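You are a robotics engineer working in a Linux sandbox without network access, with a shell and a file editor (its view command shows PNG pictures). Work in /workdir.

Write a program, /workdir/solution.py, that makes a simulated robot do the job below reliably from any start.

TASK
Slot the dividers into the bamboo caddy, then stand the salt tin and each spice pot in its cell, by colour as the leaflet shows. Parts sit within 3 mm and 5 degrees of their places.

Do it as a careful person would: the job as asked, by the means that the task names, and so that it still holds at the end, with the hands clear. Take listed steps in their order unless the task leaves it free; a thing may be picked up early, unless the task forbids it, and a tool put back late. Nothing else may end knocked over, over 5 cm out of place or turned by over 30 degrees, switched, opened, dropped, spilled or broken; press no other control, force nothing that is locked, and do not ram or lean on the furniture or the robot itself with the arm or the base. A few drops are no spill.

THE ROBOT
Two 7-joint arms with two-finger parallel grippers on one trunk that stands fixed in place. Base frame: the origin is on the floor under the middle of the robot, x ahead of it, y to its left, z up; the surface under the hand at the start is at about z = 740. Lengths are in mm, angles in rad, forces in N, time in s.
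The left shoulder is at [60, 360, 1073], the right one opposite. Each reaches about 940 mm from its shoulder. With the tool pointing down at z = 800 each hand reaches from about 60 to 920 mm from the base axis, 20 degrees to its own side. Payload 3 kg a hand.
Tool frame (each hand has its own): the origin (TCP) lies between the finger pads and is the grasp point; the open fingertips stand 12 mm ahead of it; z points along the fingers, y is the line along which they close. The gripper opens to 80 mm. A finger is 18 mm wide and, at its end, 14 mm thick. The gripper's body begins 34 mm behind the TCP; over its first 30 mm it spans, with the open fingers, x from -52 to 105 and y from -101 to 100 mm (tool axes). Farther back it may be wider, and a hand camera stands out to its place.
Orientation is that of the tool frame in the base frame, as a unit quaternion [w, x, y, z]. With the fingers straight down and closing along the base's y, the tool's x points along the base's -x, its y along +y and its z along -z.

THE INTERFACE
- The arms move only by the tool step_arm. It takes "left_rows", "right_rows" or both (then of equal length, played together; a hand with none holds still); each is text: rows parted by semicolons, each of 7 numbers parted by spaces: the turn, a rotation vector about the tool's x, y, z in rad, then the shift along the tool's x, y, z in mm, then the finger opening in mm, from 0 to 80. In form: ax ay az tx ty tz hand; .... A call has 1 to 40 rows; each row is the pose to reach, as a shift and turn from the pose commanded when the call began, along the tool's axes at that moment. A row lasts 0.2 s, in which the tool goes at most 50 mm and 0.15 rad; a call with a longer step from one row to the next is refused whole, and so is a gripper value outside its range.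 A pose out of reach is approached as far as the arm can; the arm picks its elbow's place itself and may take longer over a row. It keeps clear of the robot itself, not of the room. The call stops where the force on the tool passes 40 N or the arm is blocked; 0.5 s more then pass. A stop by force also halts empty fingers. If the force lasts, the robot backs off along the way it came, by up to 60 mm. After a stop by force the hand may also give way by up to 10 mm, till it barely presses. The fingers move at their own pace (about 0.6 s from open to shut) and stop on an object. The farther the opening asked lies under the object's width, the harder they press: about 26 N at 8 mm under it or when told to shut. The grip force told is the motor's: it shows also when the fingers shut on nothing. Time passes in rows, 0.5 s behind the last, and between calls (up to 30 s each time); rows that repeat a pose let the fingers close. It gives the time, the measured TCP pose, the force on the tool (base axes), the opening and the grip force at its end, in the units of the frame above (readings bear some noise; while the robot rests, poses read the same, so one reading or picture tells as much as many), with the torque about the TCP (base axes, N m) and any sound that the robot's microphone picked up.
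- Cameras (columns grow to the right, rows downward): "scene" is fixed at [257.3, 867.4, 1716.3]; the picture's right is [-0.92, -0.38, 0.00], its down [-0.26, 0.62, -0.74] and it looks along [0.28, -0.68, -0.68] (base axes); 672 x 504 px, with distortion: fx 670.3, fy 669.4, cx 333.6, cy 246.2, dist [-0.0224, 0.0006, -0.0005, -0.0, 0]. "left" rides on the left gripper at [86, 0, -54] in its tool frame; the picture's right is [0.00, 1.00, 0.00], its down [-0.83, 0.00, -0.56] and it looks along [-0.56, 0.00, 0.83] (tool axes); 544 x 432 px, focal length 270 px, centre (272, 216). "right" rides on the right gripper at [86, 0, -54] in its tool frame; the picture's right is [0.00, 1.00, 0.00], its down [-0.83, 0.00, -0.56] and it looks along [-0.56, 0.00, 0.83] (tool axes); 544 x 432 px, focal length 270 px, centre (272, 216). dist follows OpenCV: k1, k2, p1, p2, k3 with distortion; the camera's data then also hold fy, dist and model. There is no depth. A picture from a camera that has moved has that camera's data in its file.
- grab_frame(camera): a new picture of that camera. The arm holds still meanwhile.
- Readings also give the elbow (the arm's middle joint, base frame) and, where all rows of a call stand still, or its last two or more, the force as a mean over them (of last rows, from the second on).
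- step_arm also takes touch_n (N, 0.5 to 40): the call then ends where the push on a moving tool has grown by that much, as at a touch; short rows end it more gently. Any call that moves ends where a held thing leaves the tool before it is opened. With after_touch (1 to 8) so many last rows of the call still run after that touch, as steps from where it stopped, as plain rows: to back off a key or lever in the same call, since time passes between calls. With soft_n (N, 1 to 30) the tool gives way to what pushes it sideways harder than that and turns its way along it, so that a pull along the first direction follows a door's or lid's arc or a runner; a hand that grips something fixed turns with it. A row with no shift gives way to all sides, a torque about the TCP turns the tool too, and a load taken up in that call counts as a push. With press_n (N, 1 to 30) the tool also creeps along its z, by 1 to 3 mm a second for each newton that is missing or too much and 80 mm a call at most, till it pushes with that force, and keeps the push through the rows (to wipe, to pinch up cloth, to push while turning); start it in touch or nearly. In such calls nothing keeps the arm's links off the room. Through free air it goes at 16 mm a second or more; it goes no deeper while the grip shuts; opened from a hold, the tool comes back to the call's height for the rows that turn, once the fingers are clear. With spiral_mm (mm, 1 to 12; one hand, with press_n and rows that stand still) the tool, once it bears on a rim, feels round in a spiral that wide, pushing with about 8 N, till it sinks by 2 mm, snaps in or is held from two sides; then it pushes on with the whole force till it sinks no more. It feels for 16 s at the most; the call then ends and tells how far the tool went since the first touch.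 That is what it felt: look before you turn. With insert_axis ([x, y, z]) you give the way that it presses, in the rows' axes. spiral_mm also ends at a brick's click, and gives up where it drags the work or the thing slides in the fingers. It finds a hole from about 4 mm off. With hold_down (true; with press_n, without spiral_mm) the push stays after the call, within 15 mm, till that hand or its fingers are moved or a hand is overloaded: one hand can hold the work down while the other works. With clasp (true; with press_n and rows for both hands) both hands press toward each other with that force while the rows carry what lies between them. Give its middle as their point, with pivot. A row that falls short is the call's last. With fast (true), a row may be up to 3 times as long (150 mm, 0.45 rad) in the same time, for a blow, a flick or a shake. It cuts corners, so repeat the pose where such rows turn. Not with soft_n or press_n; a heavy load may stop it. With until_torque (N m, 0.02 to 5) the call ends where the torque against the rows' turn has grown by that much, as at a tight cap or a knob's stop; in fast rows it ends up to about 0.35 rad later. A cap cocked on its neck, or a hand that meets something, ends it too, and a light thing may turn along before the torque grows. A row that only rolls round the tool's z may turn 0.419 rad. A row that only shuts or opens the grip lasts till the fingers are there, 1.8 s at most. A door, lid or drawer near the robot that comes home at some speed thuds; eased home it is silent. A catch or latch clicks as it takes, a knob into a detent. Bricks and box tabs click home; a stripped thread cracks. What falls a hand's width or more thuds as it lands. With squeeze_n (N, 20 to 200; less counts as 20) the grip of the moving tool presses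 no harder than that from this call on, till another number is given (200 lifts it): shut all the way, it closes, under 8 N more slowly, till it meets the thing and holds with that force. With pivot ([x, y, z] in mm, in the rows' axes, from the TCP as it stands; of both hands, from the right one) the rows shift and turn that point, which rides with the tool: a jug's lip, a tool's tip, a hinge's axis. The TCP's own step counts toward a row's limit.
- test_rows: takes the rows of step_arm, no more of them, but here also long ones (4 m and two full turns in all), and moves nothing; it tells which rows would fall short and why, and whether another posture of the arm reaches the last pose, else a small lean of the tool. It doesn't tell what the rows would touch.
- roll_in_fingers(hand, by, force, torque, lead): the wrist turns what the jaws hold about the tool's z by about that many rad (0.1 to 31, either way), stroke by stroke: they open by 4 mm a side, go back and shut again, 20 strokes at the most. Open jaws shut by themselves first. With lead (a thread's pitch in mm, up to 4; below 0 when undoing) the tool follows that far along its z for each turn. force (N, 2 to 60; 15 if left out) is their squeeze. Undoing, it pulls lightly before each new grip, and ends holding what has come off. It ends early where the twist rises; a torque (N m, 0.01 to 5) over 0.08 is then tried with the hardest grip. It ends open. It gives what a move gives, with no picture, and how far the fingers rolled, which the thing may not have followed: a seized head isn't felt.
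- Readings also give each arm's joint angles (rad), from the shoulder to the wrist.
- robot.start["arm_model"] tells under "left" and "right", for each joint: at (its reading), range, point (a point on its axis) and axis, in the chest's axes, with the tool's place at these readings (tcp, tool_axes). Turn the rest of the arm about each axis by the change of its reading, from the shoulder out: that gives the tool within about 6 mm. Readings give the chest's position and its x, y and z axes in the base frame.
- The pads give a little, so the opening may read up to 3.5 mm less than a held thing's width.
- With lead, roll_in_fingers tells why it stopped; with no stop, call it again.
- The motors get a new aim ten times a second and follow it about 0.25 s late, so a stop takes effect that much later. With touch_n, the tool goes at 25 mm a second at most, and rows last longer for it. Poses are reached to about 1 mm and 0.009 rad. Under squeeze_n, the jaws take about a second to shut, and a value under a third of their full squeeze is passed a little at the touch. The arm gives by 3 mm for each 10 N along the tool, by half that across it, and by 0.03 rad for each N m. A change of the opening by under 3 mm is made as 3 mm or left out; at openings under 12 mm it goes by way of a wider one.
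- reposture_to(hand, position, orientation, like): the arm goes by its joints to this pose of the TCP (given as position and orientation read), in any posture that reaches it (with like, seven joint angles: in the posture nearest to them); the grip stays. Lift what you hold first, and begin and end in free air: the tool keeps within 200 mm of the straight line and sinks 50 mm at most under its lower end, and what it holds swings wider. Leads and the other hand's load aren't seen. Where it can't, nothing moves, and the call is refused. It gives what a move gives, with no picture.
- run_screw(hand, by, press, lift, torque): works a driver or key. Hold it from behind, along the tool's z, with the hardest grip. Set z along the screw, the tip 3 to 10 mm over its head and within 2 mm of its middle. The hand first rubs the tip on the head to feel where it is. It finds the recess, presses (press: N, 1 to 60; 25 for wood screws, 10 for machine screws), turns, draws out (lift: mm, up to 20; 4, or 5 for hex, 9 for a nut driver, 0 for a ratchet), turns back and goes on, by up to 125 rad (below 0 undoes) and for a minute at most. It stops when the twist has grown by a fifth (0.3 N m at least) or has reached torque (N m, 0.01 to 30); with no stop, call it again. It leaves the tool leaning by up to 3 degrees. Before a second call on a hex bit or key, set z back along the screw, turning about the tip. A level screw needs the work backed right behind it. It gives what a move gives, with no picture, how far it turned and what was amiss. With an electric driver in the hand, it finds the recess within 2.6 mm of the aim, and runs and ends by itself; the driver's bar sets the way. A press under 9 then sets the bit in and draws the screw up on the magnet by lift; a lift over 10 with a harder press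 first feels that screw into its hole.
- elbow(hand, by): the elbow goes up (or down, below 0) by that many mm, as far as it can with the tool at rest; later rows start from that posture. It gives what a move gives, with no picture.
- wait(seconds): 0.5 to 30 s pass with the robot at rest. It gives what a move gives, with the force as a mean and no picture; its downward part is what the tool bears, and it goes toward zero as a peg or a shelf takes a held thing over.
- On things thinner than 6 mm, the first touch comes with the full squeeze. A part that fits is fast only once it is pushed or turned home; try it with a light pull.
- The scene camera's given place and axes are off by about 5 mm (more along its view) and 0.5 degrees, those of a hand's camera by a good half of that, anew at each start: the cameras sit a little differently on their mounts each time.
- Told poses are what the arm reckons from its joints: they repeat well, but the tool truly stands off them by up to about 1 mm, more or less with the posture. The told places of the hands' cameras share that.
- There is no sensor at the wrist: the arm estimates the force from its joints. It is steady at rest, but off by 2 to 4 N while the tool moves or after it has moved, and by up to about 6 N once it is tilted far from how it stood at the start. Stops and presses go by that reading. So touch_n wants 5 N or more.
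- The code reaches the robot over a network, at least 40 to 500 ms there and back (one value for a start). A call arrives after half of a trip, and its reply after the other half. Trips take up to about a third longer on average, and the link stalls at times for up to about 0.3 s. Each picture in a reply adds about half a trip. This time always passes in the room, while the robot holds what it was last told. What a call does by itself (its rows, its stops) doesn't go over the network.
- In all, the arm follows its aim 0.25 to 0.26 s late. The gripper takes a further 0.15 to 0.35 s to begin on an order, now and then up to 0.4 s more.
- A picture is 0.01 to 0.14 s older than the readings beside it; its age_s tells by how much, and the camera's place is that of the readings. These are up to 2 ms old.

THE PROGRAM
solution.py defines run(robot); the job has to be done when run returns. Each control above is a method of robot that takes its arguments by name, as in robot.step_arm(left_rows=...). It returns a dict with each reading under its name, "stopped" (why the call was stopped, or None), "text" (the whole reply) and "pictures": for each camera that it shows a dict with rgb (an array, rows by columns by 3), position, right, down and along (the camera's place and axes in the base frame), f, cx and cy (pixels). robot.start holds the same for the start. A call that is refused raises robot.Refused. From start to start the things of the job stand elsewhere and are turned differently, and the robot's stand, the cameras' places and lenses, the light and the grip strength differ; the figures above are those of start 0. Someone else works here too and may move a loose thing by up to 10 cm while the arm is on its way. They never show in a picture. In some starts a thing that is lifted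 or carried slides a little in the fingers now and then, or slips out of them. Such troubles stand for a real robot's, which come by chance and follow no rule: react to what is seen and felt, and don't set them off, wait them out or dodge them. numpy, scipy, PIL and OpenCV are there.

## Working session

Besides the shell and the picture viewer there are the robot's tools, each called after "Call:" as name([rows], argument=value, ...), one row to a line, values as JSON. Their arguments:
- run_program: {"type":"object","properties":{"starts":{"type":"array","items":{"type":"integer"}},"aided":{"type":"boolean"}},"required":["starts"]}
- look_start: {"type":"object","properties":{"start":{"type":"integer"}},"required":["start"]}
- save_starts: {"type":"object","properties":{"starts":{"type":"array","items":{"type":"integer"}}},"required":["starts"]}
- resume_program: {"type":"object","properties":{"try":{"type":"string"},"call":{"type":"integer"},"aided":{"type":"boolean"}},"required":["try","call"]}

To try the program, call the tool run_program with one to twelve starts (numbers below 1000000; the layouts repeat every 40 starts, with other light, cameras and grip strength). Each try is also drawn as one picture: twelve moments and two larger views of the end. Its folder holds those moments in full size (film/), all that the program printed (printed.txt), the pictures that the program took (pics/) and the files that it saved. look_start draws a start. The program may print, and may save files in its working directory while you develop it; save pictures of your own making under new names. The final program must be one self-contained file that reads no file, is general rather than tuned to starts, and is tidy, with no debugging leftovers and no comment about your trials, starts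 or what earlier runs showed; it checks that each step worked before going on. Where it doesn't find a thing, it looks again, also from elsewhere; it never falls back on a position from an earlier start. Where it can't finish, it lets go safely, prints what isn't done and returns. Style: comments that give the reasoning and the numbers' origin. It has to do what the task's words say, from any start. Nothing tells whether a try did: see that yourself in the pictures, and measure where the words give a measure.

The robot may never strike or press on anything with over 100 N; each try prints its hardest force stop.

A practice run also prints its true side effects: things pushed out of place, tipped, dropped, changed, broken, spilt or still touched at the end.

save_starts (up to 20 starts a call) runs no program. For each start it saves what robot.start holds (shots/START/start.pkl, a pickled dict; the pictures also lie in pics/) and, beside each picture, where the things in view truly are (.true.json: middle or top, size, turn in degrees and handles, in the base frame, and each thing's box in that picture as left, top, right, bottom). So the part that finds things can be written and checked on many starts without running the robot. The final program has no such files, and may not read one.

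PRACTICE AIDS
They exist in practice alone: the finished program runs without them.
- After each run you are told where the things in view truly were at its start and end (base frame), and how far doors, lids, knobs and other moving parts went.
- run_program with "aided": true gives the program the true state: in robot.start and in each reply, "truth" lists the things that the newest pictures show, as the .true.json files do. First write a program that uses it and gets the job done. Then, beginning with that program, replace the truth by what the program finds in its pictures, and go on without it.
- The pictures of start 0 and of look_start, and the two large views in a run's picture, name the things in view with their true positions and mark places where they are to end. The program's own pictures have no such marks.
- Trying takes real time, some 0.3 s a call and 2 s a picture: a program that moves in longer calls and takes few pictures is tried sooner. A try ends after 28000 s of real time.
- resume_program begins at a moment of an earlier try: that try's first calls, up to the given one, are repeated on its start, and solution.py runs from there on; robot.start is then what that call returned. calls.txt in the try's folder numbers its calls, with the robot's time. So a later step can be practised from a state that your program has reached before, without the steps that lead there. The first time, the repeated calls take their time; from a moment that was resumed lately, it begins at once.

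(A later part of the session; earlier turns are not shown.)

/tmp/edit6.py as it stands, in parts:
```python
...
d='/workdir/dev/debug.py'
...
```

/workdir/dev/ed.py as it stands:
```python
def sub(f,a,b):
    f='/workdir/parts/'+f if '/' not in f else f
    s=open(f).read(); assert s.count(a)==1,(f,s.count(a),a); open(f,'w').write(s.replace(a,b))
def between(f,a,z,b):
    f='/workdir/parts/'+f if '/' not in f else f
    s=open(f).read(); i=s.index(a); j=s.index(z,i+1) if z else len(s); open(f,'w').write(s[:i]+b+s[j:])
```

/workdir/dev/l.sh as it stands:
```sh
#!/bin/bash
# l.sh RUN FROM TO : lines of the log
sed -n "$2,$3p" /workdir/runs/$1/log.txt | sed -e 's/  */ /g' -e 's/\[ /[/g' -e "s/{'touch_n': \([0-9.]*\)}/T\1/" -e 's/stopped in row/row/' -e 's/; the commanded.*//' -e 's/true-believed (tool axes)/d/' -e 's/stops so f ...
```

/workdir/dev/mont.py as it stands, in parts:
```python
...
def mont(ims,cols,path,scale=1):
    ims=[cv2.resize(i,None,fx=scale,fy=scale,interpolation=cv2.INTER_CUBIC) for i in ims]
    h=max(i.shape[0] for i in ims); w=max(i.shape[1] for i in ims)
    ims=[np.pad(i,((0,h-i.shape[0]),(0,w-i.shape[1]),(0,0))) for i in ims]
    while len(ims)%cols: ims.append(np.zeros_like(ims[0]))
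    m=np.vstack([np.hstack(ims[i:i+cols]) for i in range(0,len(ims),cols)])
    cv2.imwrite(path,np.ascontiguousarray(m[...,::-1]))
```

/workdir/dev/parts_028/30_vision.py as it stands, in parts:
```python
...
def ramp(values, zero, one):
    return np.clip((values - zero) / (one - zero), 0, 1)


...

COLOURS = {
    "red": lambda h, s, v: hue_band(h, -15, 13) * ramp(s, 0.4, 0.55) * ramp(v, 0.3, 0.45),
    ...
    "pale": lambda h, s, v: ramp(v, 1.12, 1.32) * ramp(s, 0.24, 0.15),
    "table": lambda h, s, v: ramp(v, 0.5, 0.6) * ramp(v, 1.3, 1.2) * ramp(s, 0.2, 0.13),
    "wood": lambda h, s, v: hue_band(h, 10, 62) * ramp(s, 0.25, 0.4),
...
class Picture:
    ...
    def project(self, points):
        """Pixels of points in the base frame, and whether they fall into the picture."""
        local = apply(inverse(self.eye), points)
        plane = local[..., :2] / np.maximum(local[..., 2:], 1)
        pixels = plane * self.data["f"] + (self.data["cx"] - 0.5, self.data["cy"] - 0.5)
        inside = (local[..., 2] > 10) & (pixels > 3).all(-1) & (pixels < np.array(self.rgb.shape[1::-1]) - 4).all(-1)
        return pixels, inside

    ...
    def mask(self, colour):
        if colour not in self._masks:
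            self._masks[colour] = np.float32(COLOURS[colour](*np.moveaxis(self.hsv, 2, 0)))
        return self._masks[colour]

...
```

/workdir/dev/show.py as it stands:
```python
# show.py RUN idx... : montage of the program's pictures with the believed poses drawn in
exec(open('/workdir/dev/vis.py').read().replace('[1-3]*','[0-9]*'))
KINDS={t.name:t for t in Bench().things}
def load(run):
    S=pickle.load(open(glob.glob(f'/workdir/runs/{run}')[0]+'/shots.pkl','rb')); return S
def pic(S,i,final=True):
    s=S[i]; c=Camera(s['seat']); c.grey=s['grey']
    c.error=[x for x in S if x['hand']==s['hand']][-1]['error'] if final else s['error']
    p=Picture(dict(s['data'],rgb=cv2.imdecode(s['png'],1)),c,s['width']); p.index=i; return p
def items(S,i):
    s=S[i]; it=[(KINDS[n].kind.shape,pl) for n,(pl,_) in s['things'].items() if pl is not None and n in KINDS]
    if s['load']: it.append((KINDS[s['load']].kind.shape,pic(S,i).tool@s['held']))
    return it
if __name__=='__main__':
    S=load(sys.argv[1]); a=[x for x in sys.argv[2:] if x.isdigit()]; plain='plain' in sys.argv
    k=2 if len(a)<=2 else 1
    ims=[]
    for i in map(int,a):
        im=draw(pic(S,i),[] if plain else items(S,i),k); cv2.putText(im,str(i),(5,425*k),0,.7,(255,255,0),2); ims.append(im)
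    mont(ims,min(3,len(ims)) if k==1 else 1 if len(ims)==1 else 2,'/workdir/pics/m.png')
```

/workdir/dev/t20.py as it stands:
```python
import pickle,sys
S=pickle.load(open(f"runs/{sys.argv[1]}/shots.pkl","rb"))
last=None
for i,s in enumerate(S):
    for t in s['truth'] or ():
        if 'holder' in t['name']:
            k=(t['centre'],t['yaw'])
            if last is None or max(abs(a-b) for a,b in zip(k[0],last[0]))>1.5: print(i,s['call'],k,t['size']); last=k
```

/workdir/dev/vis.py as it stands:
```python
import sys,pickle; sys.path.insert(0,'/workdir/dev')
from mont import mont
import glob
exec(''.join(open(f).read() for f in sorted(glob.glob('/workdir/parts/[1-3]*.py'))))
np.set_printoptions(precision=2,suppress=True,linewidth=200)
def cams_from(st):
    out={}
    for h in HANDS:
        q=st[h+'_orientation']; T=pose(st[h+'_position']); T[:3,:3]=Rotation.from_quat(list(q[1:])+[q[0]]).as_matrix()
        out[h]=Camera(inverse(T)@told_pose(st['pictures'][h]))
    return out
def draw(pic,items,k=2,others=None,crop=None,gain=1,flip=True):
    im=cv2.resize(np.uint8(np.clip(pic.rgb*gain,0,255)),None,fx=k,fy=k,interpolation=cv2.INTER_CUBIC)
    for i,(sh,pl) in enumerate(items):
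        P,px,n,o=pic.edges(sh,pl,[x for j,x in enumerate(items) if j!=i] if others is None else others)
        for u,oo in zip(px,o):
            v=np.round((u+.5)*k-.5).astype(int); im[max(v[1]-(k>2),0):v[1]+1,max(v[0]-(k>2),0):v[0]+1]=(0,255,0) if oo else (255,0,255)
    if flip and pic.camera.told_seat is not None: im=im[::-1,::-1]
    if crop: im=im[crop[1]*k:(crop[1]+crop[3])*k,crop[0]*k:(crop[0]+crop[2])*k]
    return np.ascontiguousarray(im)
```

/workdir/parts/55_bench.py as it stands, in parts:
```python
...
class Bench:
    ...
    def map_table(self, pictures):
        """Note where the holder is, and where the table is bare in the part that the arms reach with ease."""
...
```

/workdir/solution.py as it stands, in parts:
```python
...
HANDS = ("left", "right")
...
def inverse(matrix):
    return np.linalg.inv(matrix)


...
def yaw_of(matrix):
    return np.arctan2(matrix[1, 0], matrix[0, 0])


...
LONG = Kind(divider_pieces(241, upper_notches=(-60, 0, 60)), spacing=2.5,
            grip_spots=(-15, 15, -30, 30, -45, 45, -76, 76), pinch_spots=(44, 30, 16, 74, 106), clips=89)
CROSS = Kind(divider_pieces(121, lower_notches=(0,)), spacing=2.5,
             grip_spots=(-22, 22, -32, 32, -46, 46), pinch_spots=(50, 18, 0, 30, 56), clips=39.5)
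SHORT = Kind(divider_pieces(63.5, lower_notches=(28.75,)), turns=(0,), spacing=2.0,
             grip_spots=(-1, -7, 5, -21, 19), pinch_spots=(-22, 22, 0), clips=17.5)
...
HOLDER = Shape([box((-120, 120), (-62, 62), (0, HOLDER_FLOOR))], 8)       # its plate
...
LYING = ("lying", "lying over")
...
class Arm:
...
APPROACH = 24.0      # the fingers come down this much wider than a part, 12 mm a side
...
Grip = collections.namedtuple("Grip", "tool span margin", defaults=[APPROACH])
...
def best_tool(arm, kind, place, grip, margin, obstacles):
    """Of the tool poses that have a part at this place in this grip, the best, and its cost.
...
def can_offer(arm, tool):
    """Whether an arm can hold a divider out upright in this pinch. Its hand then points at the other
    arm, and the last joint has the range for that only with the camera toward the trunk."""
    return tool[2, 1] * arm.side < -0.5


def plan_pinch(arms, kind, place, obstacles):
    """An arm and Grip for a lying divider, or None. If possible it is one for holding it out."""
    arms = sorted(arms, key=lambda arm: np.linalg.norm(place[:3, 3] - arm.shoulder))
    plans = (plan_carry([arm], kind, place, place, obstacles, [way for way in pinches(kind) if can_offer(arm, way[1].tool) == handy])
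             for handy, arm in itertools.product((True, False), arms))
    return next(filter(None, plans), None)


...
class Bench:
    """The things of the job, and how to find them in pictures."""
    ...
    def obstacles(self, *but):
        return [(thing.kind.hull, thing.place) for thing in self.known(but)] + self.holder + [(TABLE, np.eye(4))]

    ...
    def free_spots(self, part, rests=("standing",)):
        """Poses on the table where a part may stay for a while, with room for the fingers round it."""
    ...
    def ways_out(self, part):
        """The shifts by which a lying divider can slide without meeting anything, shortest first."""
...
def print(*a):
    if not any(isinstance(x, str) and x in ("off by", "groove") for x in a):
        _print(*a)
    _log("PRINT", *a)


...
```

Call:
run_program(starts=[9,19,3,21,22,32], aided=true)

```text
start 9: the program ran to its end; ended at 164 s after 107 calls; force stops 0; side effects: none; picture: runs/029_start9/film.png
truly, at the start (base frame, mm): bamboo caddy middle [654.0, 39.0, 763.0], turned -83.0 degrees; long divider middle [643.0, 345.0, 768.0], turned 16.0 degrees; cross divider middle [607.0, 288.0, 768.0], turned 16.0 degrees; cross divider middle [619.0, 245.0, 768.0], turned 16.0 degrees; short divider middle [741.0, 303.0, 768.0], turned 16.0 degrees; paprika pot middle [631.0, -292.0, 783.0], turned -74.0 degrees; turmeric pot middle [764.0, -191.0, 783.0], turned -130.0 degrees; oregano pot middle [713.0, -291.0, 783.0], turned -131.0 degrees; cumin pot middle [525.0, -61.0, 783.0], turned 112.0 degrees; pepper pot middle [621.0, -149.0, 783.0], turned 102.0 degrees; juniper pot middle [384.0, -188.0, 783.0], turned -124.0 degrees; sea salt tin middle [468.0, 133.0, 781.0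], turned 55.0 degrees; divider holder middle [655.0, 301.0, 749.0], turned -74.0 degrees; pulp strainer middle [595.0, -430.0, 755.0], turned -90.0 degrees
truly, at the end (base frame, mm): bamboo caddy middle [654.0, 39.0, 763.0], turned -83.0 degrees; long divider middle [655.0, 332.0, 758.0], turned 12.0 degrees; cross divider middle [608.0, 289.0, 768.0], turned 17.0 degrees; cross divider middle [620.0, 246.0, 768.0], turned 16.0 degrees; short divider middle [741.0, 306.0, 768.0], turned 17.0 degrees; paprika pot middle [631.0, -292.0, 783.0], turned -74.0 degrees; turmeric pot middle [764.0, -191.0, 783.0], turned -130.0 degrees; oregano pot middle [713.0, -291.0, 783.0], turned -131.0 degrees; cumin pot middle [525.0, -61.0, 783.0], turned 112.0 degrees; pepper pot middle [621.0, -149.0, 783.0], turned 102.0 degrees; juniper pot middle [384.0, -188.0, 783.0], turned -124.0 degrees; sea salt tin middle [468.0, 133.0, 781.0], turned 55.0 degrees; pulp strainer middle [595.0, -430.0, 755.0], turned -90.0 degrees; drip dish middle [555.0, -575.0, 749.0], turned -90.0 degrees
Trouble: DROP long divider.
Trouble: there is no room to put the long divider down.
Trouble: there is no room to put the long divider down.
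Trouble: there is no room to put the long divider down.
Trouble: there is no room to put the long divider down.
Trouble: there is no room to put the long divider down.
Trouble: there is no room to put the long divider down.
Trouble: there is no room to put the long divider down.
Trouble: there is no room to put the long divider down.
Trouble: there is no room to put the long divider down.
Trouble: there is no room to put the long divider down.
Trouble: there is no room to put the long divider down.
Trouble: there is no room to put the long divider down.
Trouble: there is no room to put the long divider down.
Trouble: there is no room to put the long divider down.
Trouble: there is no room to put the long divider down.
Trouble: there is no room to put the long divider down.
Trouble: there is no room to put the long divider down.
Trouble: there is no room to put the long divider down.
Trouble: there is no room to put the long divider down.
Not done. Not in the caddy: long divider, left cross divider, right cross divider, short divider, salt tin, black pot, blue pot, red pot, yellow pot, green pot, orange pot
[107 calls, 34 pictures, robot 163.6 s, real 313 s]

start 19: the program ran to its end; ended at 1176 s after 492 calls; force stops 0; side effects: none; picture: runs/029_start19/film.png
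truly, at the start (base frame, mm): bamboo caddy middle [719.0, 47.0, 763.0], turned -80.0 degrees; long divider middle [682.0, 344.0, 768.0], turned -10.0 degrees; cross divider middle [625.0, 308.0, 768.0], turned -10.0 degrees; cross divider middle [617.0, 264.0, 768.0], turned -10.0 degrees; short divider middle [752.0, 263.0, 768.0], turned -10.0 degrees; paprika pot middle [566.0, -260.0, 783.0], turned -49.0 degrees; turmeric pot middle [734.0, -156.0, 783.0], turned 83.0 degrees; oregano pot middle [834.0, -265.0, 783.0], turned -155.0 degrees; cumin pot middle [474.0, -41.0, 783.0], turned -18.0 degrees; pepper pot middle [582.0, -159.0, 783.0], turned -100.0 degrees; juniper pot middle [467.0, -136.0, 783.0], turned 61.0 degrees; sea salt tin middle [545.0, 70.0, 781.0], turned -74.0 degrees; pulp strainer middle [595.0, -430.0, 755.0], turned -90.0 degrees; divider holder middle [674.0, 299.0, 749.0], turned -100.0 degrees; spouted juice bowl middle [716.0, -521.0, 762.0], turned -102.0 degrees; drip dish middle [555.0, -575.0, 749.0], turned -90.0 degrees
truly, at the end (base frame, mm): bamboo caddy middle [717.0, 45.0, 763.0], turned -80.0 degrees; long divider middle [717.0, 45.0, 766.0], turned -80.0 degrees; cross divider middle [707.0, 104.0, 766.0], turned -170.0 degrees; cross divider middle [727.0, -14.0, 766.0], turned 10.0 degrees; short divider middle [689.0, 40.0, 766.0], turned 9.0 degrees; paprika pot middle [566.0, -260.0, 783.0], turned -49.0 degrees; turmeric pot middle [734.0, -156.0, 783.0], turned 83.0 degrees; oregano pot middle [834.0, -265.0, 783.0], turned -155.0 degrees; cumin pot middle [474.0, -41.0, 783.0], turned -18.0 degrees; pepper pot middle [582.0, -159.0, 783.0], turned -100.0 degrees; juniper pot middle [467.0, -136.0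, 783.0], turned 61.0 degrees; sea salt tin middle [545.0, 70.0, 781.0], turned -74.0 degrees; pulp strainer middle [595.0, -430.0, 755.0], turned -90.0 degrees; drip dish middle [555.0, -575.0, 749.0], turned -90.0 degrees
Trouble: DROP long divider.
Trouble: DROP left cross divider.
Trouble: DROP right cross divider.
Trouble: DROP short divider.
Trouble: the other hand is too near the short divider.
Trouble: the left arm did not arrive: stopped in row 20 (left hand): the held thing left the tool; the commanded pose is now the measured one.
Trouble: the other hand is too near the short divider.
Not done. Not in the caddy: salt tin, black pot, blue pot, red pot, yellow pot, green pot, orange pot
[492 calls, 127 pictures, robot 1176.0 s, real 2214 s]

start 3: the program ran to its end; ended at 465 s after 228 calls; force stops 0; side effects: none; picture: runs/029_start3/film.png
truly, at the start (base frame, mm): bamboo caddy middle [664.0, 116.0, 763.0], turned -88.0 degrees; long divider middle [626.0, 397.0, 768.0], turned -4.0 degrees; cross divider middle [573.0, 356.0, 768.0], turned -4.0 degrees; cross divider middle [570.0, 311.0, 768.0], turned -4.0 degrees; short divider middle [705.0, 324.0, 768.0], turned -4.0 degrees; paprika pot middle [610.0, -186.0, 783.0], turned -66.0 degrees; turmeric pot middle [744.0, -122.0, 783.0], turned 2.0 degrees; oregano pot middle [799.0, -219.0, 783.0], turned 20.0 degrees; cumin pot middle [536.0, 1.0, 783.0], turned -103.0 degrees; pepper pot middle [627.0, -98.0, 783.0], turned -129.0 degrees; juniper pot middle [384.0, -2.0, 783.0], turned -106.0 degrees; sea salt tin middle [537.0, 171.0, 781.0], turned -108.0 degrees; divider holder middle [623.0, 352.0, 749.0], turned -94.0 degrees; pulp strainer middle [595.0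, -330.0, 755.0], turned -90.0 degrees; spouted juice bowl middle [716.0, -421.0, 762.0], turned -102.0 degrees; leaflet middle [892.0, 154.0, 873.0], turned -92.0 degrees
truly, at the end (base frame, mm): bamboo caddy middle [664.0, 116.0, 763.0], turned -88.0 degrees; long divider middle [663.0, 116.0, 766.0], turned 92.0 degrees; cross divider middle [573.0, 354.0, 768.0], turned -4.0 degrees; cross divider middle [581.0, 297.0, 759.0], turned -37.0 degrees; short divider middle [704.0, 322.0, 768.0], turned -4.0 degrees; paprika pot middle [610.0, -186.0, 783.0], turned -66.0 degrees; turmeric pot middle [744.0, -122.0, 783.0], turned 2.0 degrees; oregano pot middle [799.0, -219.0, 783.0], turned 20.0 degrees; cumin pot middle [536.0, 1.0, 783.0], turned -103.0 degrees; pepper pot middle [627.0, -98.0, 783.0], turned -129.0 degrees; juniper pot middle [384.0, -2.0, 783.0], turned -106.0 degrees; sea salt tin middle [537.0, 171.0, 781.0], turned -108.0 degrees; drip dish middle [555.0, -475.0, 749.0], turned -90.0 degrees; pulp strainer middle [595.0, -330.0, 755.0], turned -90.0 degrees; divider holder middle [623.0, 350.0, 749.0], turned -94.0 degrees
Trouble: DROP long divider.
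Trouble: the fingers do not get down beside the long divider.
Trouble: DROP left cross divider.
Trouble: neither hand can take the left cross divider.
Trouble: neither hand can take the left cross divider.
Trouble: neither hand can take the left cross divider.
Trouble: neither hand can take the left cross divider.
Trouble: neither hand can take the left cross divider.
Trouble: neither hand can take the left cross divider.
Trouble: neither hand can take the left cross divider.
Trouble: neither hand can take the left cross divider.
Trouble: neither hand can take the left cross divider.
Not done. Not in the caddy: left cross divider, right cross divider, short divider, salt tin, black pot, blue pot, red pot, yellow pot, green pot, orange pot
[228 calls, 68 pictures, robot 465.3 s, real 816 s]

start 21: the program ran to its end; ended at 494 s after 245 calls; force stops 0; side effects: none; picture: runs/029_start21/film.png
truly, at the start (base frame, mm): bamboo caddy middle [806.0, 56.0, 763.0], turned -75.0 degrees; long divider middle [700.0, 387.0, 768.0], turned 26.0 degrees; cross divider middle [674.0, 325.0, 768.0], turned 26.0 degrees; cross divider middle [694.0, 284.0, 768.0], turned 26.0 degrees; short divider middle [804.0, 363.0, 768.0], turned 26.0 degrees; paprika pot middle [696.0, -221.0, 783.0], turned -47.0 degrees; turmeric pot middle [836.0, -162.0, 783.0], turned -178.0 degrees; oregano pot middle [775.0, -235.0, 783.0], turned -3.0 degrees; cumin pot middle [593.0, -11.0, 783.0], turned 15.0 degrees; pepper pot middle [746.0, -134.0, 783.0], turned -82.0 degrees; juniper pot middle [544.0, -180.0, 783.0], turned -89.0 degrees; sea salt tin middle [595.0, 163.0, 781.0], turned 9.0 degrees; pulp strainer middle [695.0, -380.0, 755.0], turned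 -90.0 degrees; divider holder middle [719.0, 347.0, 749.0], turned -64.0 degrees; drip dish middle [655.0, -525.0, 749.0], turned -90.0 degrees; spouted juice bowl middle [816.0, -471.0, 762.0], turned -102.0 degrees
truly, at the end (base frame, mm): bamboo caddy middle [807.0, 56.0, 763.0], turned -75.0 degrees; long divider middle [808.0, 56.0, 766.0], turned 105.0 degrees; cross divider middle [689.0, 304.0, 762.0], turned 26.0 degrees; cross divider middle [695.0, 283.0, 768.0], turned 26.0 degrees; short divider middle [804.0, 364.0, 768.0], turned 26.0 degrees; paprika pot middle [696.0, -221.0, 783.0], turned -47.0 degrees; turmeric pot middle [836.0, -162.0, 783.0], turned -178.0 degrees; oregano pot middle [775.0, -235.0, 783.0], turned -3.0 degrees; cumin pot middle [593.0, -11.0, 783.0], turned 15.0 degrees; pepper pot middle [746.0, -134.0, 783.0], turned -82.0 degrees; juniper pot middle [544.0, -180.0, 783.0], turned -89.0 degrees; sea salt tin middle [595.0, 163.0, 781.0], turned 9.0 degrees; drip dish middle [655.0, -525.0, 749.0], turned -90.0 degrees
Trouble: DROP long divider.
Trouble: the long divider is not where it was.
Trouble: DROP left cross divider.
Trouble: neither hand can take the left cross divider.
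Trouble: neither hand can take the left cross divider.
Trouble: neither hand can take the left cross divider.
Trouble: neither hand can take the left cross divider.
Trouble: neither hand can take the left cross divider.
Trouble: neither hand can take the left cross divider.
Trouble: neither hand can take the left cross divider.
Trouble: neither hand can take the left cross divider.
Trouble: neither hand can take the left cross divider.
Not done. Not in the caddy: left cross divider, right cross divider, short divider, salt tin, black pot, blue pot, red pot, yellow pot, green pot, orange pot
[245 calls, 76 pictures, robot 493.6 s, real 899 s]

start 22: the program ran to its end; ended at 429 s after 229 calls; force stops 0; side effects: none; picture: runs/029_start22/film.png
truly, at the start (base frame, mm): bamboo caddy middle [714.0, 78.0, 763.0], turned -97.0 degrees; long divider middle [668.0, 348.0, 768.0], turned 2.0 degrees; cross divider middle [619.0, 302.0, 768.0], turned 2.0 degrees; cross divider middle [620.0, 257.0, 768.0], turned 2.0 degrees; short divider middle [753.0, 284.0, 768.0], turned 2.0 degrees; paprika pot middle [675.0, -279.0, 783.0], turned -170.0 degrees; turmeric pot middle [775.0, -145.0, 783.0], turned -122.0 degrees; oregano pot middle [783.0, -263.0, 783.0], turned 151.0 degrees; cumin pot middle [454.0, 19.0, 783.0], turned 155.0 degrees; pepper pot middle [693.0, -122.0, 783.0], turned -100.0 degrees; juniper pot middle [550.0, -105.0, 783.0], turned 106.0 degrees; sea salt tin middle [480.0, 126.0, 781.0], turned -21.0 degrees; divider holder middle [669.0, 303.0, 749.0], turned -88.0 degrees; pulp strainer middle [595.0, -380.0, 755.0], turned -90.0 degrees
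truly, at the end (base frame, mm): bamboo caddy middle [714.0, 80.0, 763.0], turned -96.0 degrees; long divider middle [715.0, 80.0, 766.0], turned -96.0 degrees; cross divider middle [584.0, 289.0, 758.0], turned 2.0 degrees; cross divider middle [594.0, 262.0, 768.0], turned 2.0 degrees; short divider middle [727.0, 288.0, 768.0], turned 2.0 degrees; paprika pot middle [675.0, -279.0, 783.0], turned -170.0 degrees; turmeric pot middle [775.0, -145.0, 783.0], turned -122.0 degrees; oregano pot middle [783.0, -263.0, 783.0], turned 151.0 degrees; cumin pot middle [454.0, 19.0, 783.0], turned 155.0 degrees; pepper pot middle [693.0, -122.0, 783.0], turned -100.0 degrees; juniper pot middle [550.0, -105.0, 783.0], turned 106.0 degrees; sea salt tin middle [480.0, 126.0, 781.0], turned -21.0 degrees; drip dish middle [555.0, -525.0, 749.0], turned -90.0 degrees; pulp strainer middle [595.0, -380.0, 755.0], turned -90.0 degrees; divider holder middle [643.0, 308.0, 749.0], turned -88.0 degrees
Trouble: DROP long divider.
Trouble: neither hand can take the long divider.
Trouble: neither hand can take the long divider.
Trouble: something is in the way of the long divider.
Trouble: neither hand can take the long divider.
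Trouble: the grip on the long divider is wrong.
Trouble: DROP left cross divider.
Trouble: the left cross divider is not where it was.
Trouble: neither hand can take the left cross divider.
Trouble: neither hand can take the left cross divider.
Trouble: neither hand can take the left cross divider.
Trouble: neither hand can take the left cross divider.
Trouble: neither hand can take the left cross divider.
Trouble: neither hand can take the left cross divider.
Trouble: neither hand can take the left cross divider.
Trouble: neither hand can take the left cross divider.
Not done. Not in the caddy: left cross divider, right cross divider, short divider, salt tin, black pot, blue pot, red pot, yellow pot, green pot, orange pot
[229 calls, 75 pictures, robot 428.8 s, real 776 s]

start 32: the program ran to its end; ended at 404 s after 200 calls; force stops 0; side effects: none; picture: runs/029_start32/film.png
truly, at the start (base frame, mm): bamboo caddy middle [811.0, 19.0, 763.0], turned -86.0 degrees; long divider middle [767.0, 321.0, 768.0], turned -2.0 degrees; cross divider middle [716.0, 277.0, 768.0], turned -2.0 degrees; cross divider middle [715.0, 232.0, 768.0], turned -2.0 degrees; short divider middle [849.0, 251.0, 768.0], turned -2.0 degrees; paprika pot middle [628.0, -317.0, 783.0], turned 5.0 degrees; turmeric pot middle [840.0, -170.0, 783.0], turned -20.0 degrees; oregano pot middle [816.0, -359.0, 783.0], turned -79.0 degrees; cumin pot middle [539.0, 19.0, 783.0], turned 156.0 degrees; pepper pot middle [730.0, -201.0, 783.0], turned -88.0 degrees; juniper pot middle [611.0, -183.0, 783.0], turned -178.0 degrees; sea salt tin middle [606.0, 113.0, 781.0], turned -165.0 degrees; divider holder middle [766.0, 276.0, 749.0], turned -92.0 degrees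; pulp strainer middle [695.0, -430.0, 755.0], turned -90.0 degrees; drip dish middle [655.0, -575.0, 749.0], turned -90.0 degrees
truly, at the end (base frame, mm): bamboo caddy middle [810.0, 17.0, 763.0], turned -86.0 degrees; long divider middle [810.0, 17.0, 766.0], turned -86.0 degrees; cross divider middle [716.0, 279.0, 768.0], turned -2.0 degrees; cross divider middle [728.0, 176.0, 743.0], turned -11.0 degrees; short divider middle [849.0, 252.0, 768.0], turned -2.0 degrees; paprika pot middle [628.0, -317.0, 783.0], turned 5.0 degrees; turmeric pot middle [840.0, -170.0, 783.0], turned -20.0 degrees; oregano pot middle [816.0, -359.0, 783.0], turned -79.0 degrees; cumin pot middle [539.0, 19.0, 783.0], turned 156.0 degrees; pepper pot middle [730.0, -201.0, 783.0], turned -88.0 degrees; juniper pot middle [611.0, -183.0, 783.0], turned -178.0 degrees; sea salt tin middle [606.0, 113.0, 781.0], turned -165.0 degrees
Trouble: DROP long divider.
Trouble: DROP left cross divider.
Trouble: neither hand can take the left cross divider.
Trouble: neither hand can take the left cross divider.
Trouble: neither hand can take the left cross divider.
Trouble: neither hand can take the left cross divider.
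Trouble: neither hand can take the left cross divider.
Trouble: neither hand can take the left cross divider.
Trouble: neither hand can take the left cross divider.
Trouble: neither hand can take the left cross divider.
Trouble: neither hand can take the left cross divider.
Not done. Not in the caddy: left cross divider, right cross divider, short divider, salt tin, black pot, blue pot, red pot, yellow pot, green pot, orange pot
[200 calls, 62 pictures, robot 403.4 s, real 748 s]
```

```bash
cd /workdir; python dev/t20.py 029_start22; n=$(grep -n "^DRAG" runs/029_start22/log.txt | head -1 | cut -d: -f1); W=150 dev/l.sh 029_start22 $((n-3)) $((n+260)) | grep -v "^ fit\|search\|PIC\|LOOK_AG\|FACE\|RECOVER\|80\] \[" | head -70
```

```text
0 2 ([669.0, 303.0, 749.0], -88.0) [124.0, 240.0, 18.0]
21 66 ([642.0, 307.0, 749.0], -88.0) [124.0, 240.0, 18.0]
DRAG long divider
PRINT Trouble: neither hand can take the long divider.
DRAG long divider
PRINT Trouble: neither hand can take the long divider.
DRAG long divider
 #60 t131.3 l n13 last[0.11 -0.15 1.26 -22.6 78.1 -1.38 9] [597.2, 333.1, 875.6] w 9.0 F [0.0, 0.4, 1.0] q[0.1 0.2 -0.1 2.4 0.1 0.3 -0.1] 
 #61 t135.4 l n19 last[0 -0 0 16.1 0 91.9 9] T7.0 [597.0, 332.8, 799.6] w 9.0 F [-0.1, 1.2, 0.7] q[0.1 0.4 -0.0 2.4 0.1 0.2 -0.2] STOP row 17 (left ha
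 #62 t139.2 l n30 last[-0 -0 -0 7.71 0.139 43.6 9] T7.0 [597.5, 332.3, 783.7] w 9.0 F [0.4, 1.5, 2.5] q[0.1 0.5 -0.0 2.3 0.1 0.1 -0.2] STOP row 15 (le
 #63 t142.0 l n11 last[-0 -0 -0 39.4 0.006 -6.96 9] {'press_n': 7.0} [561.2, 337.4, 780.5] w 9.0 F [3.3, 0.1, 9.0] q[0.0 0.4 0.0 2.5 0.1 0.1 -0.2] 
 #64 t144.3 l n8 last[-0 -0 -0 -16.9 -0.652 -93.5 9] [559.3, 337.2, 871.6] w 9.0 F [0.3, 0.3, -0.7] q[0.1 0.2 -0.0 2.5 0.1 0.3 -0.1] 
GRASP long divider left 
 #71 t161.9 l n13 last[-0.111 -0.15 -1.27 1.43 -102 -1.38 49] [538.6, 322.5, 875.6] w 48.7 F [0.5, 0.7, 0.5] q[0.3 0.1 -0.2 2.6 0.0 0.3 0.1] 
 #73 t163.4 l n2 last[0 0 0 0.196 -0.475 -0.035 49] [538.7, 322.5, 875.6] w 48.7 F [0.4, 0.7, 0.5] q[0.3 0.1 -0.2 2.6 0.0 0.3 0.1] 
 #74 t167.6 l n23 last[0 -0 -0 19.1 0 109 49] T7.0 [537.5, 322.9, 801.2] w 48.7 F [-0.1, 0.6, 1.8] q[0.2 0.3 -0.1 2.6 0.1 0.1 0.0] STOP row 17 (left h
PRINT Trouble: something is in the way of the long divider.
 #75 t168.7 l n2 last[0 0 0 0 0 0 49] [538.5, 322.4, 801.4] w 48.7 F [-0.1, 0.3, 0.8] q[0.2 0.3 -0.1 2.5 0.1 0.1 0.0] 
 #76 t170.6 l n6 last[0 0 0 -12.7 -0.018 -73.1 49] [537.9, 322.5, 875.4] w 48.7 F [-0.6, 1.4, 0.1] q[0.3 0.1 -0.2 2.6 0.0 0.3 0.1] 
DRAG long divider
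PRINT Trouble: neither hand can take the long divider.
GRASP long divider left 
 #91 t196.3 l n11 last[0 0 -1.27 -38.1 28.7 -0.001 49] [675.5, 326.4, 873.6] w 48.7 F [-0.1, -0.4, -0.1] q[0.7 0.6 -0.7 1.9 0.5 0.8 -0.3] 
 #93 t197.7 l n2 last[-0 -0 0.001 0.627 -0.038 0 49] [675.5, 326.9, 874.0] w 48.7 F [0.1, -0.2, 0.1] q[0.7 0.6 -0.7 1.9 0.5 0.8 -0.3] 
 #94 t203.0 l n23 last[-0 0 -0 -0.001 0 111 49] T7.0 [675.1, 326.6, 763.2] w 48.7 F [1.2, 1.1, 0.5] q[0.6 0.8 -0.6 1.9 0.7 0.6 -0.4] 
 #96 t205.3 l n7 last[-0 0 -0 -0 0 9.97 49] T7.0 [675.0, 327.1, 760.1] w 48.7 F [0.4, 0.6, 0.9] q[0.6 0.8 -0.6 1.9 0.7 0.6 -0.4] STOP row 6 (left hand
 #97 t207.2 l n2 last[0 0 -0 0 -0 0 0] [675.1, 326.9, 760.2] w 6.1 F [0.2, 0.5, 1.0] q[0.6 0.8 -0.6 1.9 0.7 0.6 -0.4] 
 #98 t208.8 l n2 last[0 0 -0 0 -0 0 49] [675.1, 327.0, 760.2] w 48.7 F [0.8, 0.4, 0.3] q[0.6 0.8 -0.6 1.9 0.7 0.6 -0.4] 
PRINT Trouble: the grip on the long divider is wrong.
 #99 t209.9 l n2 last[0 0 -0 0 -0 0 49] [675.1, 327.0, 760.2] w 48.7 F [0.9, 0.2, 0.3] q[0.6 0.8 -0.6 1.9 0.7 0.6 -0.4] 
 #100 t212.4 l n9 last[0 0 -0 0 -0 -114 49] [674.5, 326.8, 873.5] w 48.7 F [0.1, 0.9, -0.1] q[0.7 0.6 -0.7 1.9 0.5 0.8 -0.3] 
```

```bash
cd /workdir; n=$(grep -n "^PICK" runs/029_start9/log.txt | sed -n 2p | cut -d: -f1); W=170 dev/l.sh 029_start9 $((n)) $((n+26)); grep -E "^(PICK|DRAG|HAND_OVER|REST_LOAD|PRINT|SLOT|DROPPED)|REFUSED" runs/029_start19/log.txt | cut -c1-80 | tr '\n' '|'
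```

```text
PICK long divider left 
GRASP long divider left 
 #44 t90.1 l n16 last[0.021 -0.016 1.84 -37.8 28.4 -0.202 49] [684.2, 335.1, 874.4] w 49.0 F [-1.1, -0.2, 1.8] q[-0.3 0.5 0.4 1.9 -0.3 0.8 -2.7] 
 #45 PIC 15 left 
 fit long walnut pics[15] S0.84 n317 moved [0.01 -0.21 0.34] [-0. -0.01 0.01] err [-0.38 0.09 -0.81] dyaw -0.3 
 fit long None pics[15] S0.84 n317 moved [0.02 -0.21 0.34] [-0. -0.01 0.01] err [-0.38 0.09 -0.81] dyaw -0.3 
 #46 t91.6 l n2 last[-0 -0 -0 0.018 -0.285 -0 49] [684.0, 335.9, 874.6] w 49.0 F [-1.5, -0.3, 1.6] q[-0.3 0.5 0.4 1.9 -0.3 0.8 -2.7] 
 #47 t96.7 l n22 last[-0 0 0 2.51 -0 109 49] T7.0 [684.4, 335.6, 765.5] w 49.0 F [-1.3, -0.7, 0.9] q[-0.3 0.7 0.3 1.9 -0.4 0.6 -2.7] 
 #48 PIC 16 left 
 fit long walnut pics[16] S0.90 n183 moved [-0. -0.02 -0.08] [-0. -0.06 0.01] err [-0.39 0. -0.81] dyaw -0.3 
 #49 t99.1 l n7 last[-0 0 0 0.231 0 10.1 49] T7.0 [684.5, 336.1, 760.4] w 49.0 F [0.8, -1.2, 2.1] q[-0.3 0.8 0.3 1.9 -0.4 0.6 -2.7] STOP row 7 (left hand) touch
 #50 t100.5 l n2 last[-0 0 0 -0 -0 0 0] [684.5, 336.2, 760.4] w 38.8 F [0.2, -0.4, 2.4] q[-0.3 0.8 0.3 1.9 -0.4 0.6 -2.7] 
 #51 t103.1 l n9 last[-0 0 0 -2.08 0.034 -115 0] [684.8, 336.3, 874.8] w 38.8 F [2.1, -2.0, -0.6] q[-0.3 0.5 0.4 1.9 -0.3 0.8 -2.7] 
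PUT left
HAND_OVER left
REST_LOAD left
SET_DOWN left 
PRINT Trouble: there is no room to put the long divider down.
RECOVER
 #52 t104.3 l n2 last[-0 0 0 -0 0 0 0] [684.8, 336.2, 874.7] w 38.8 F [2.0, -2.0, -0.6] q[-0.3 0.5 0.4 1.9 -0.3 0.8 -2.7] 
 #53 t105.4 l n2 last[-0 0 0 -0 0 0 0] [684.8, 336.3, 874.7] w 38.8 F [1.9, -1.9, -0.6] q[-0.3 0.5 0.4 1.9 -0.3 0.8 -2.7] 
 #54 PIC 17 left held long divider: d [0.07 1.24 -5.42] tilt 75
 fit caddy wood pics[17] S0.96 n188 moved [0.57 -1.08 -0.07] [-0.02 -0.07 -0.02] err [-0.45 -0.09 -0.83] dyaw -0.1 
PUT left
HAND_OVER left
REST_LOAD left
SET_DOWN left 
PICK long divider left |DROPPED long divider [('long ', [676.0, 327.0, 758.0], 70, -10.0), ('cross', [62|PRINT Trouble: DROP long divider.|PICK long divider left |HAND_OVER left|REST_LOAD left|PICK long divider right |HAND_OVER right|SLOT left |PICK left cross divider left |DROPPED left cross divider [('long ', [719.0, 47.0, 766.0], 0, -80.0), ('cross',|PRINT Trouble: DROP left cross divider.|PICK left cross divider left |HAND_OVER left|PICK left cross divider left |SLOT left |PICK right cross divider left |DROPPED right cross divider [('long ', [718.0, 46.0, 766.0], 0, -80.0), ('cross'|PRINT Trouble: DROP right cross divider.|PICK right cross divider left |HAND_OVER left|REST_LOAD left|PICK right cross divider left |HAND_OVER left|SLOT right |PICK short divider left |DROPPED short divider [('long ', [717.0, 46.0, 766.0], 0, -80.0), ('cross', [707|PRINT Trouble: DROP short divider.|PICK short divider left |HAND_OVER left|PRINT Trouble: the other hand is too near the short divider.|HAND_OVER left|REST_LOAD left|PICK short divider left |HAND_OVER left|PRINT Trouble: the left arm did not arrive: stopped in row 20 (left hand): the h|PICK short divider left |HAND_OVER left|PRINT Trouble: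 the other hand is too near the short divider.|HAND_OVER left|REST_LOAD left|PICK short divider left |HAND_OVER left|PICK short divider left |SLOT left |PRINT Not done. Not in the caddy: salt tin, black pot, blue pot, red pot, yellow|
```

```bash
cd /workdir; n=$(grep -n "^DRAG" runs/029_start22/log.txt | sed -n 3p | cut -d: -f1); W=150 dev/l.sh 029_start22 $((n-22)) $((n)) | grep -v None; cat > dev/t24.py <<'E'
exec(open('/workdir/solution.py').read().split('# ---------------- development')[0])
import pickle,time,glob,sys
np.set_printoptions(precision=0,suppress=True)
st=pickle.load(open('/workdir/shots/1/start.pkl','rb'))
class R: start=st
arms=[Arm(R,h) for h in HANDS]
def state(r,i):
    S=pickle.load(open('runs/'+r+'/shots.pkl','rb')); s=S[i]; b=Bench()
    for t in b.things: t.place,t.seated=s['things'][t.name]
    b.holder=list(zip((HOLDER, LONG.clips, CROSS.clips, CROSS.clips, SHORT.clips), s['holder'])); b.bare=s['bare']
    return b,s
if __name__=='__main__':
    b,s=state('029_start9',17); d=b.dividers[0]
    print(len(b.bare))
    for place in b.free_spots(d,LYING):
        plan=plan_pinch(arms,LONG,place,b.obstacles())
        print(place[:3,3],round(np.degrees(yaw_of(place))),plan and (plan[0].hand,can_offer(plan[0],plan[1].tool)), best_tool(arms[0],LONG,place,Grip(inverse(s['held']),40),APPROACH,b.obstacles())[1])
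    b,s=state('029_start32',-1); d=b.dividers[1]
    print(d.place[:3,3], [sh for sh in b.ways_out(d)])
E
python dev/t24.py | head -40
```

```text
 fit short walnut pics[18, 19] S0.75 n238 moved [0.37 0.18 -0.08] [-0.01 -0. 0.01] err [-1.02 -0.45 -0.15] dyaw -0.9 
 search long walnut pics[18, 19] 2.2s L0.61 S0.61 n376 lean 112 at [673.82 324.58 753.27] 173
FACE_DIVIDER long divider
 #58 t124.9 l n21 last[-0 -0 -2.49 -50.1 -1.26 132 80] [658.9, 279.5, 873.9] w 79.5 F [-0.2, 1.2, -0.2] q[0.4 0.5 -0.3 2.0 0.2 0.7 1.2] 
 #59 PIC 20 left 
 fit long walnut pics[20] S0.63 n98 moved [-8.08 4.05 -10.19] [0. 0.05 0.02] err [7.88 1.05 -21.16] dyaw -0.2 
 fit long walnut pics[20] S0.63 n98 moved [8.08 -4.05 -10.19] [-0. -0.05 0.02] err [7.88 1.05 -21.16] dyaw -0.2 
 fit long walnut pics[20] S0.53 n100 moved [5.4 -4.09 10.22] [-0. -0.05 -0.02] err [-5.46 2.76 -21.17] dyaw -0.1 
 fit long walnut pics[20] S0.53 n100 moved [-5.4 4.09 10.22] [0. 0.05 -0.02] err [-5.46 2.76 -21.17] dyaw -0.1 
 fit long walnut pics[20] S0.66 n111 moved [1.29 0.02 -16.85] [-0. 0.06 0. ] err [-0.69 8.05 -24.02] dyaw -0.2 
 fit long walnut pics[20] S0.66 n111 moved [-1.29 -0.02 -16.85] [0. -0.06 0. ] err [-0.69 8.05 -24.02] dyaw -0.2 
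 fit long walnut pics[20] S0.30 n30 moved [-7.91 -0. -7.14] [0.01 12.81 0. ] err [1.03 -16.84 -24.01] dyaw 12.7 
 fit long walnut pics[20] S0.30 n30 moved [7.91 0. -7.14] [-0.01 -12.81 0. ] err [1.03 -16.84 -24.01] dyaw 12.7 
DRAG long divider
83
[732. 197. 743.] [array([-20.,   4.,   0.]), array([-39.,   8.,   0.]), array([-59.,  12.,   0.]), array([-78.,  15.,   0.])]
```

```bash
cd /workdir; cat > dev/t25.py <<'E'
exec(open('/workdir/dev/t24.py').read().split("if __name__")[0])
for r in ('029_start9','029_start3','029_start19','029_start21','029_start22','029_start32'):
    b,s=state(r,11); d=b.dividers[0]; d.place=None
    cells={(int(p[0,3]),int(p[1,3])) for p in b.bare}
    print(r, len(list(b.free_spots(d,LYING))), len(list(b.free_spots(b.dividers[1],LYING))))
    if r.endswith('t9'):
      for x in range(665,384,-35): print(x,''.join('.' if (x,y) in cells else '#' for y in range(525,-211,-35)))
      print({t.name:t.place[:2,3] for t in b.things if t.place is not None}, b.holder[0][1][:3,3])
E
python dev/t25.py
```

```text
029_start9 0 4
665 ##########..########..
630 ##########..##...###..
595 ##########.......##...
560 #############.........
525 #########.####........
490 #########.####........
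455 #########..###........
420 #########.............
385 ##########............
{'caddy': array([654.,  40.]), 'salt tin': array([467., 134.]), 'black pot': array([ 621., -148.]), 'blue pot': array([ 384., -187.]), 'red pot': array([ 630., -291.]), 'yellow pot': array([ 764., -190.]), 'green pot': array([ 712., -290.]), 'orange pot': array([525., -60.]), 'leaflet': array([815.,  81.]), 'left cross divider': array([619., 246.]), 'right cross divider': array([606., 289.]), 'short divider': array([740., 304.])} [654. 302. 740.]
029_start3 0 44
029_start19 20 44
029_start21 14 68
029_start22 2 74
029_start32 42 130
```

```bash
cd /workdir; cat > dev/t26.py <<'E'
import sys
exec(open('/workdir/dev/show.py').read().split("if __name__")[0])
ims=[]
for r in ('029_start9','029_start3'):
    S=load(r)
    for i in (0,1):
        p=pic(S,i); m=p.mask('table')
        im=np.uint8(p.rgb).copy(); im[m<0.5]=im[m<0.5]*0.5+np.array([127,0,127])
        for b in S[11]['bare']:
            u,ok=p.project(b[:3,3][None])
            if ok[0]: cv2.circle(im,tuple(int(v) for v in u[0]),2,(0,255,0),-1)
        ims.append(im[::-1,::-1].copy())
mont(ims,2,'/workdir/pics/m.png')
E
python dev/t26.py
```

```text
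(no output)
```

View /workdir/pics/m.png

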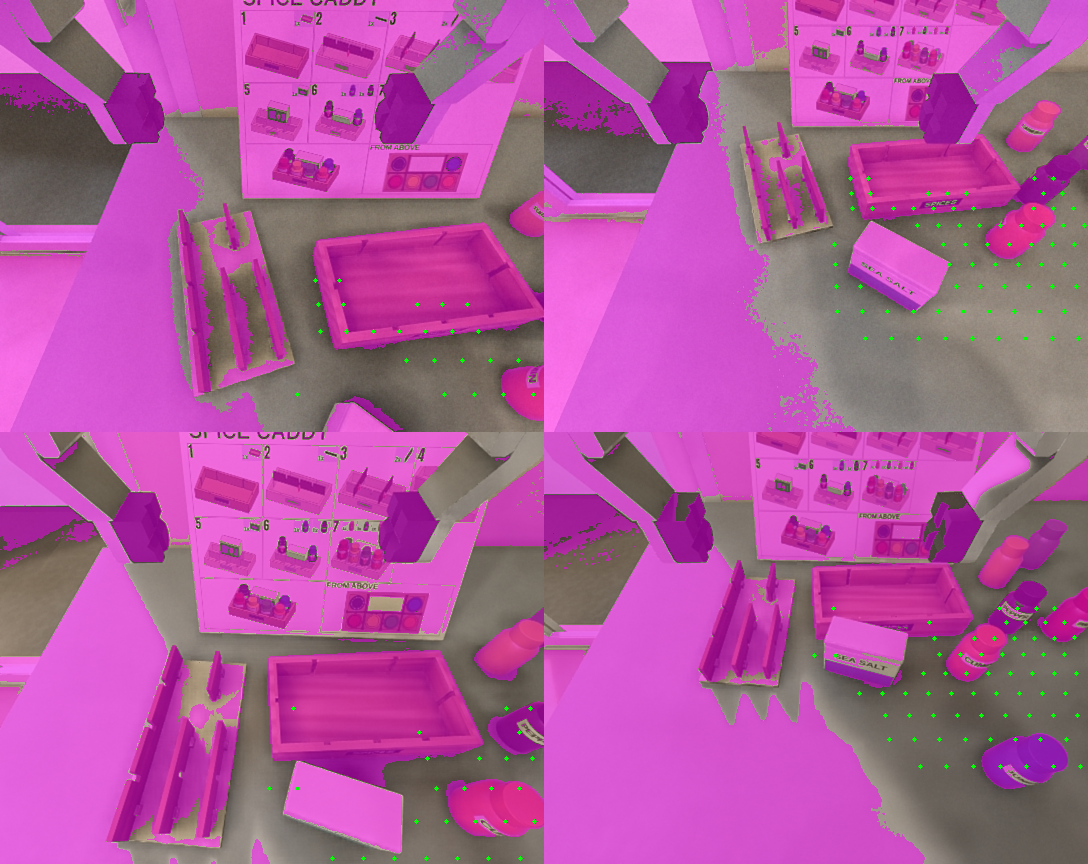

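```bash
cd /workdir; cat > /tmp/e.py <<'E'
exec(open('/workdir/dev/ed.py').read())
sub('30_vision.py','''COLOURS = {''','''def smooth(v):
    """Where the brightness has no edge within 5 pixels, as on the table out of the robot's shadow."""
    return ramp(cv2.morphologyEx(v, cv2.MORPH_GRADIENT, np.ones((11, 11))) / (v + 0.01), 0.14, 0.1)


COLOURS = {''')
sub('30_vision.py','ramp(v, 0.5, 0.6) * ramp(v, 1.3, 1.2) * ramp(s, 0.2, 0.13)','ramp(v, 0.5, 0.6) * np.maximum(ramp(v, 1.3, 1.2), smooth(v)) * ramp(s, 0.2, 0.13)')
E
python /tmp/e.py; cat > dev/t26.py <<'E'
import sys
exec(open('/workdir/dev/show.py').read().split("if __name__")[0])
ims=[]
for r in ('029_start9','029_start3','029_start22','025_start16','025_start5','025_start2'):
    S=load(r); b=Bench()
    for t in b.things: t.place,t.seated=S[10]['things'][t.name]
    P=[pic(S,i) for i in range(4)]; b.map_table(P)
    d=b.dividers[0]; print(r,len(S[10]['bare']),len(b.bare),len(list(b.free_spots(d,LYING))), max(q[1,3] for q in b.bare))
    for i in (1,):
        p=P[i]; m=p.mask('table')
        im=np.uint8(p.rgb).copy(); im[m<0.5]=im[m<0.5]*0.5+np.array([127,0,127])
        for q in b.bare:
            u,ok=p.project(q[:3,3][None])
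            if ok[0]: cv2.circle(im,tuple(int(v) for v in u[0]),2,(0,255,0),-1)
        ims.append(im[::-1,::-1].copy())
mont(ims,3,'/workdir/pics/m.png')
E
python dev/t26.py
```

```text
029_start9 83 104 6 455.0
029_start3 80 118 26 525.0
029_start22 133 163 50 525.0
025_start16 95 166 66 525.0
025_start5 85 154 62 455.0
025_start2 64 119 52 490.0
```

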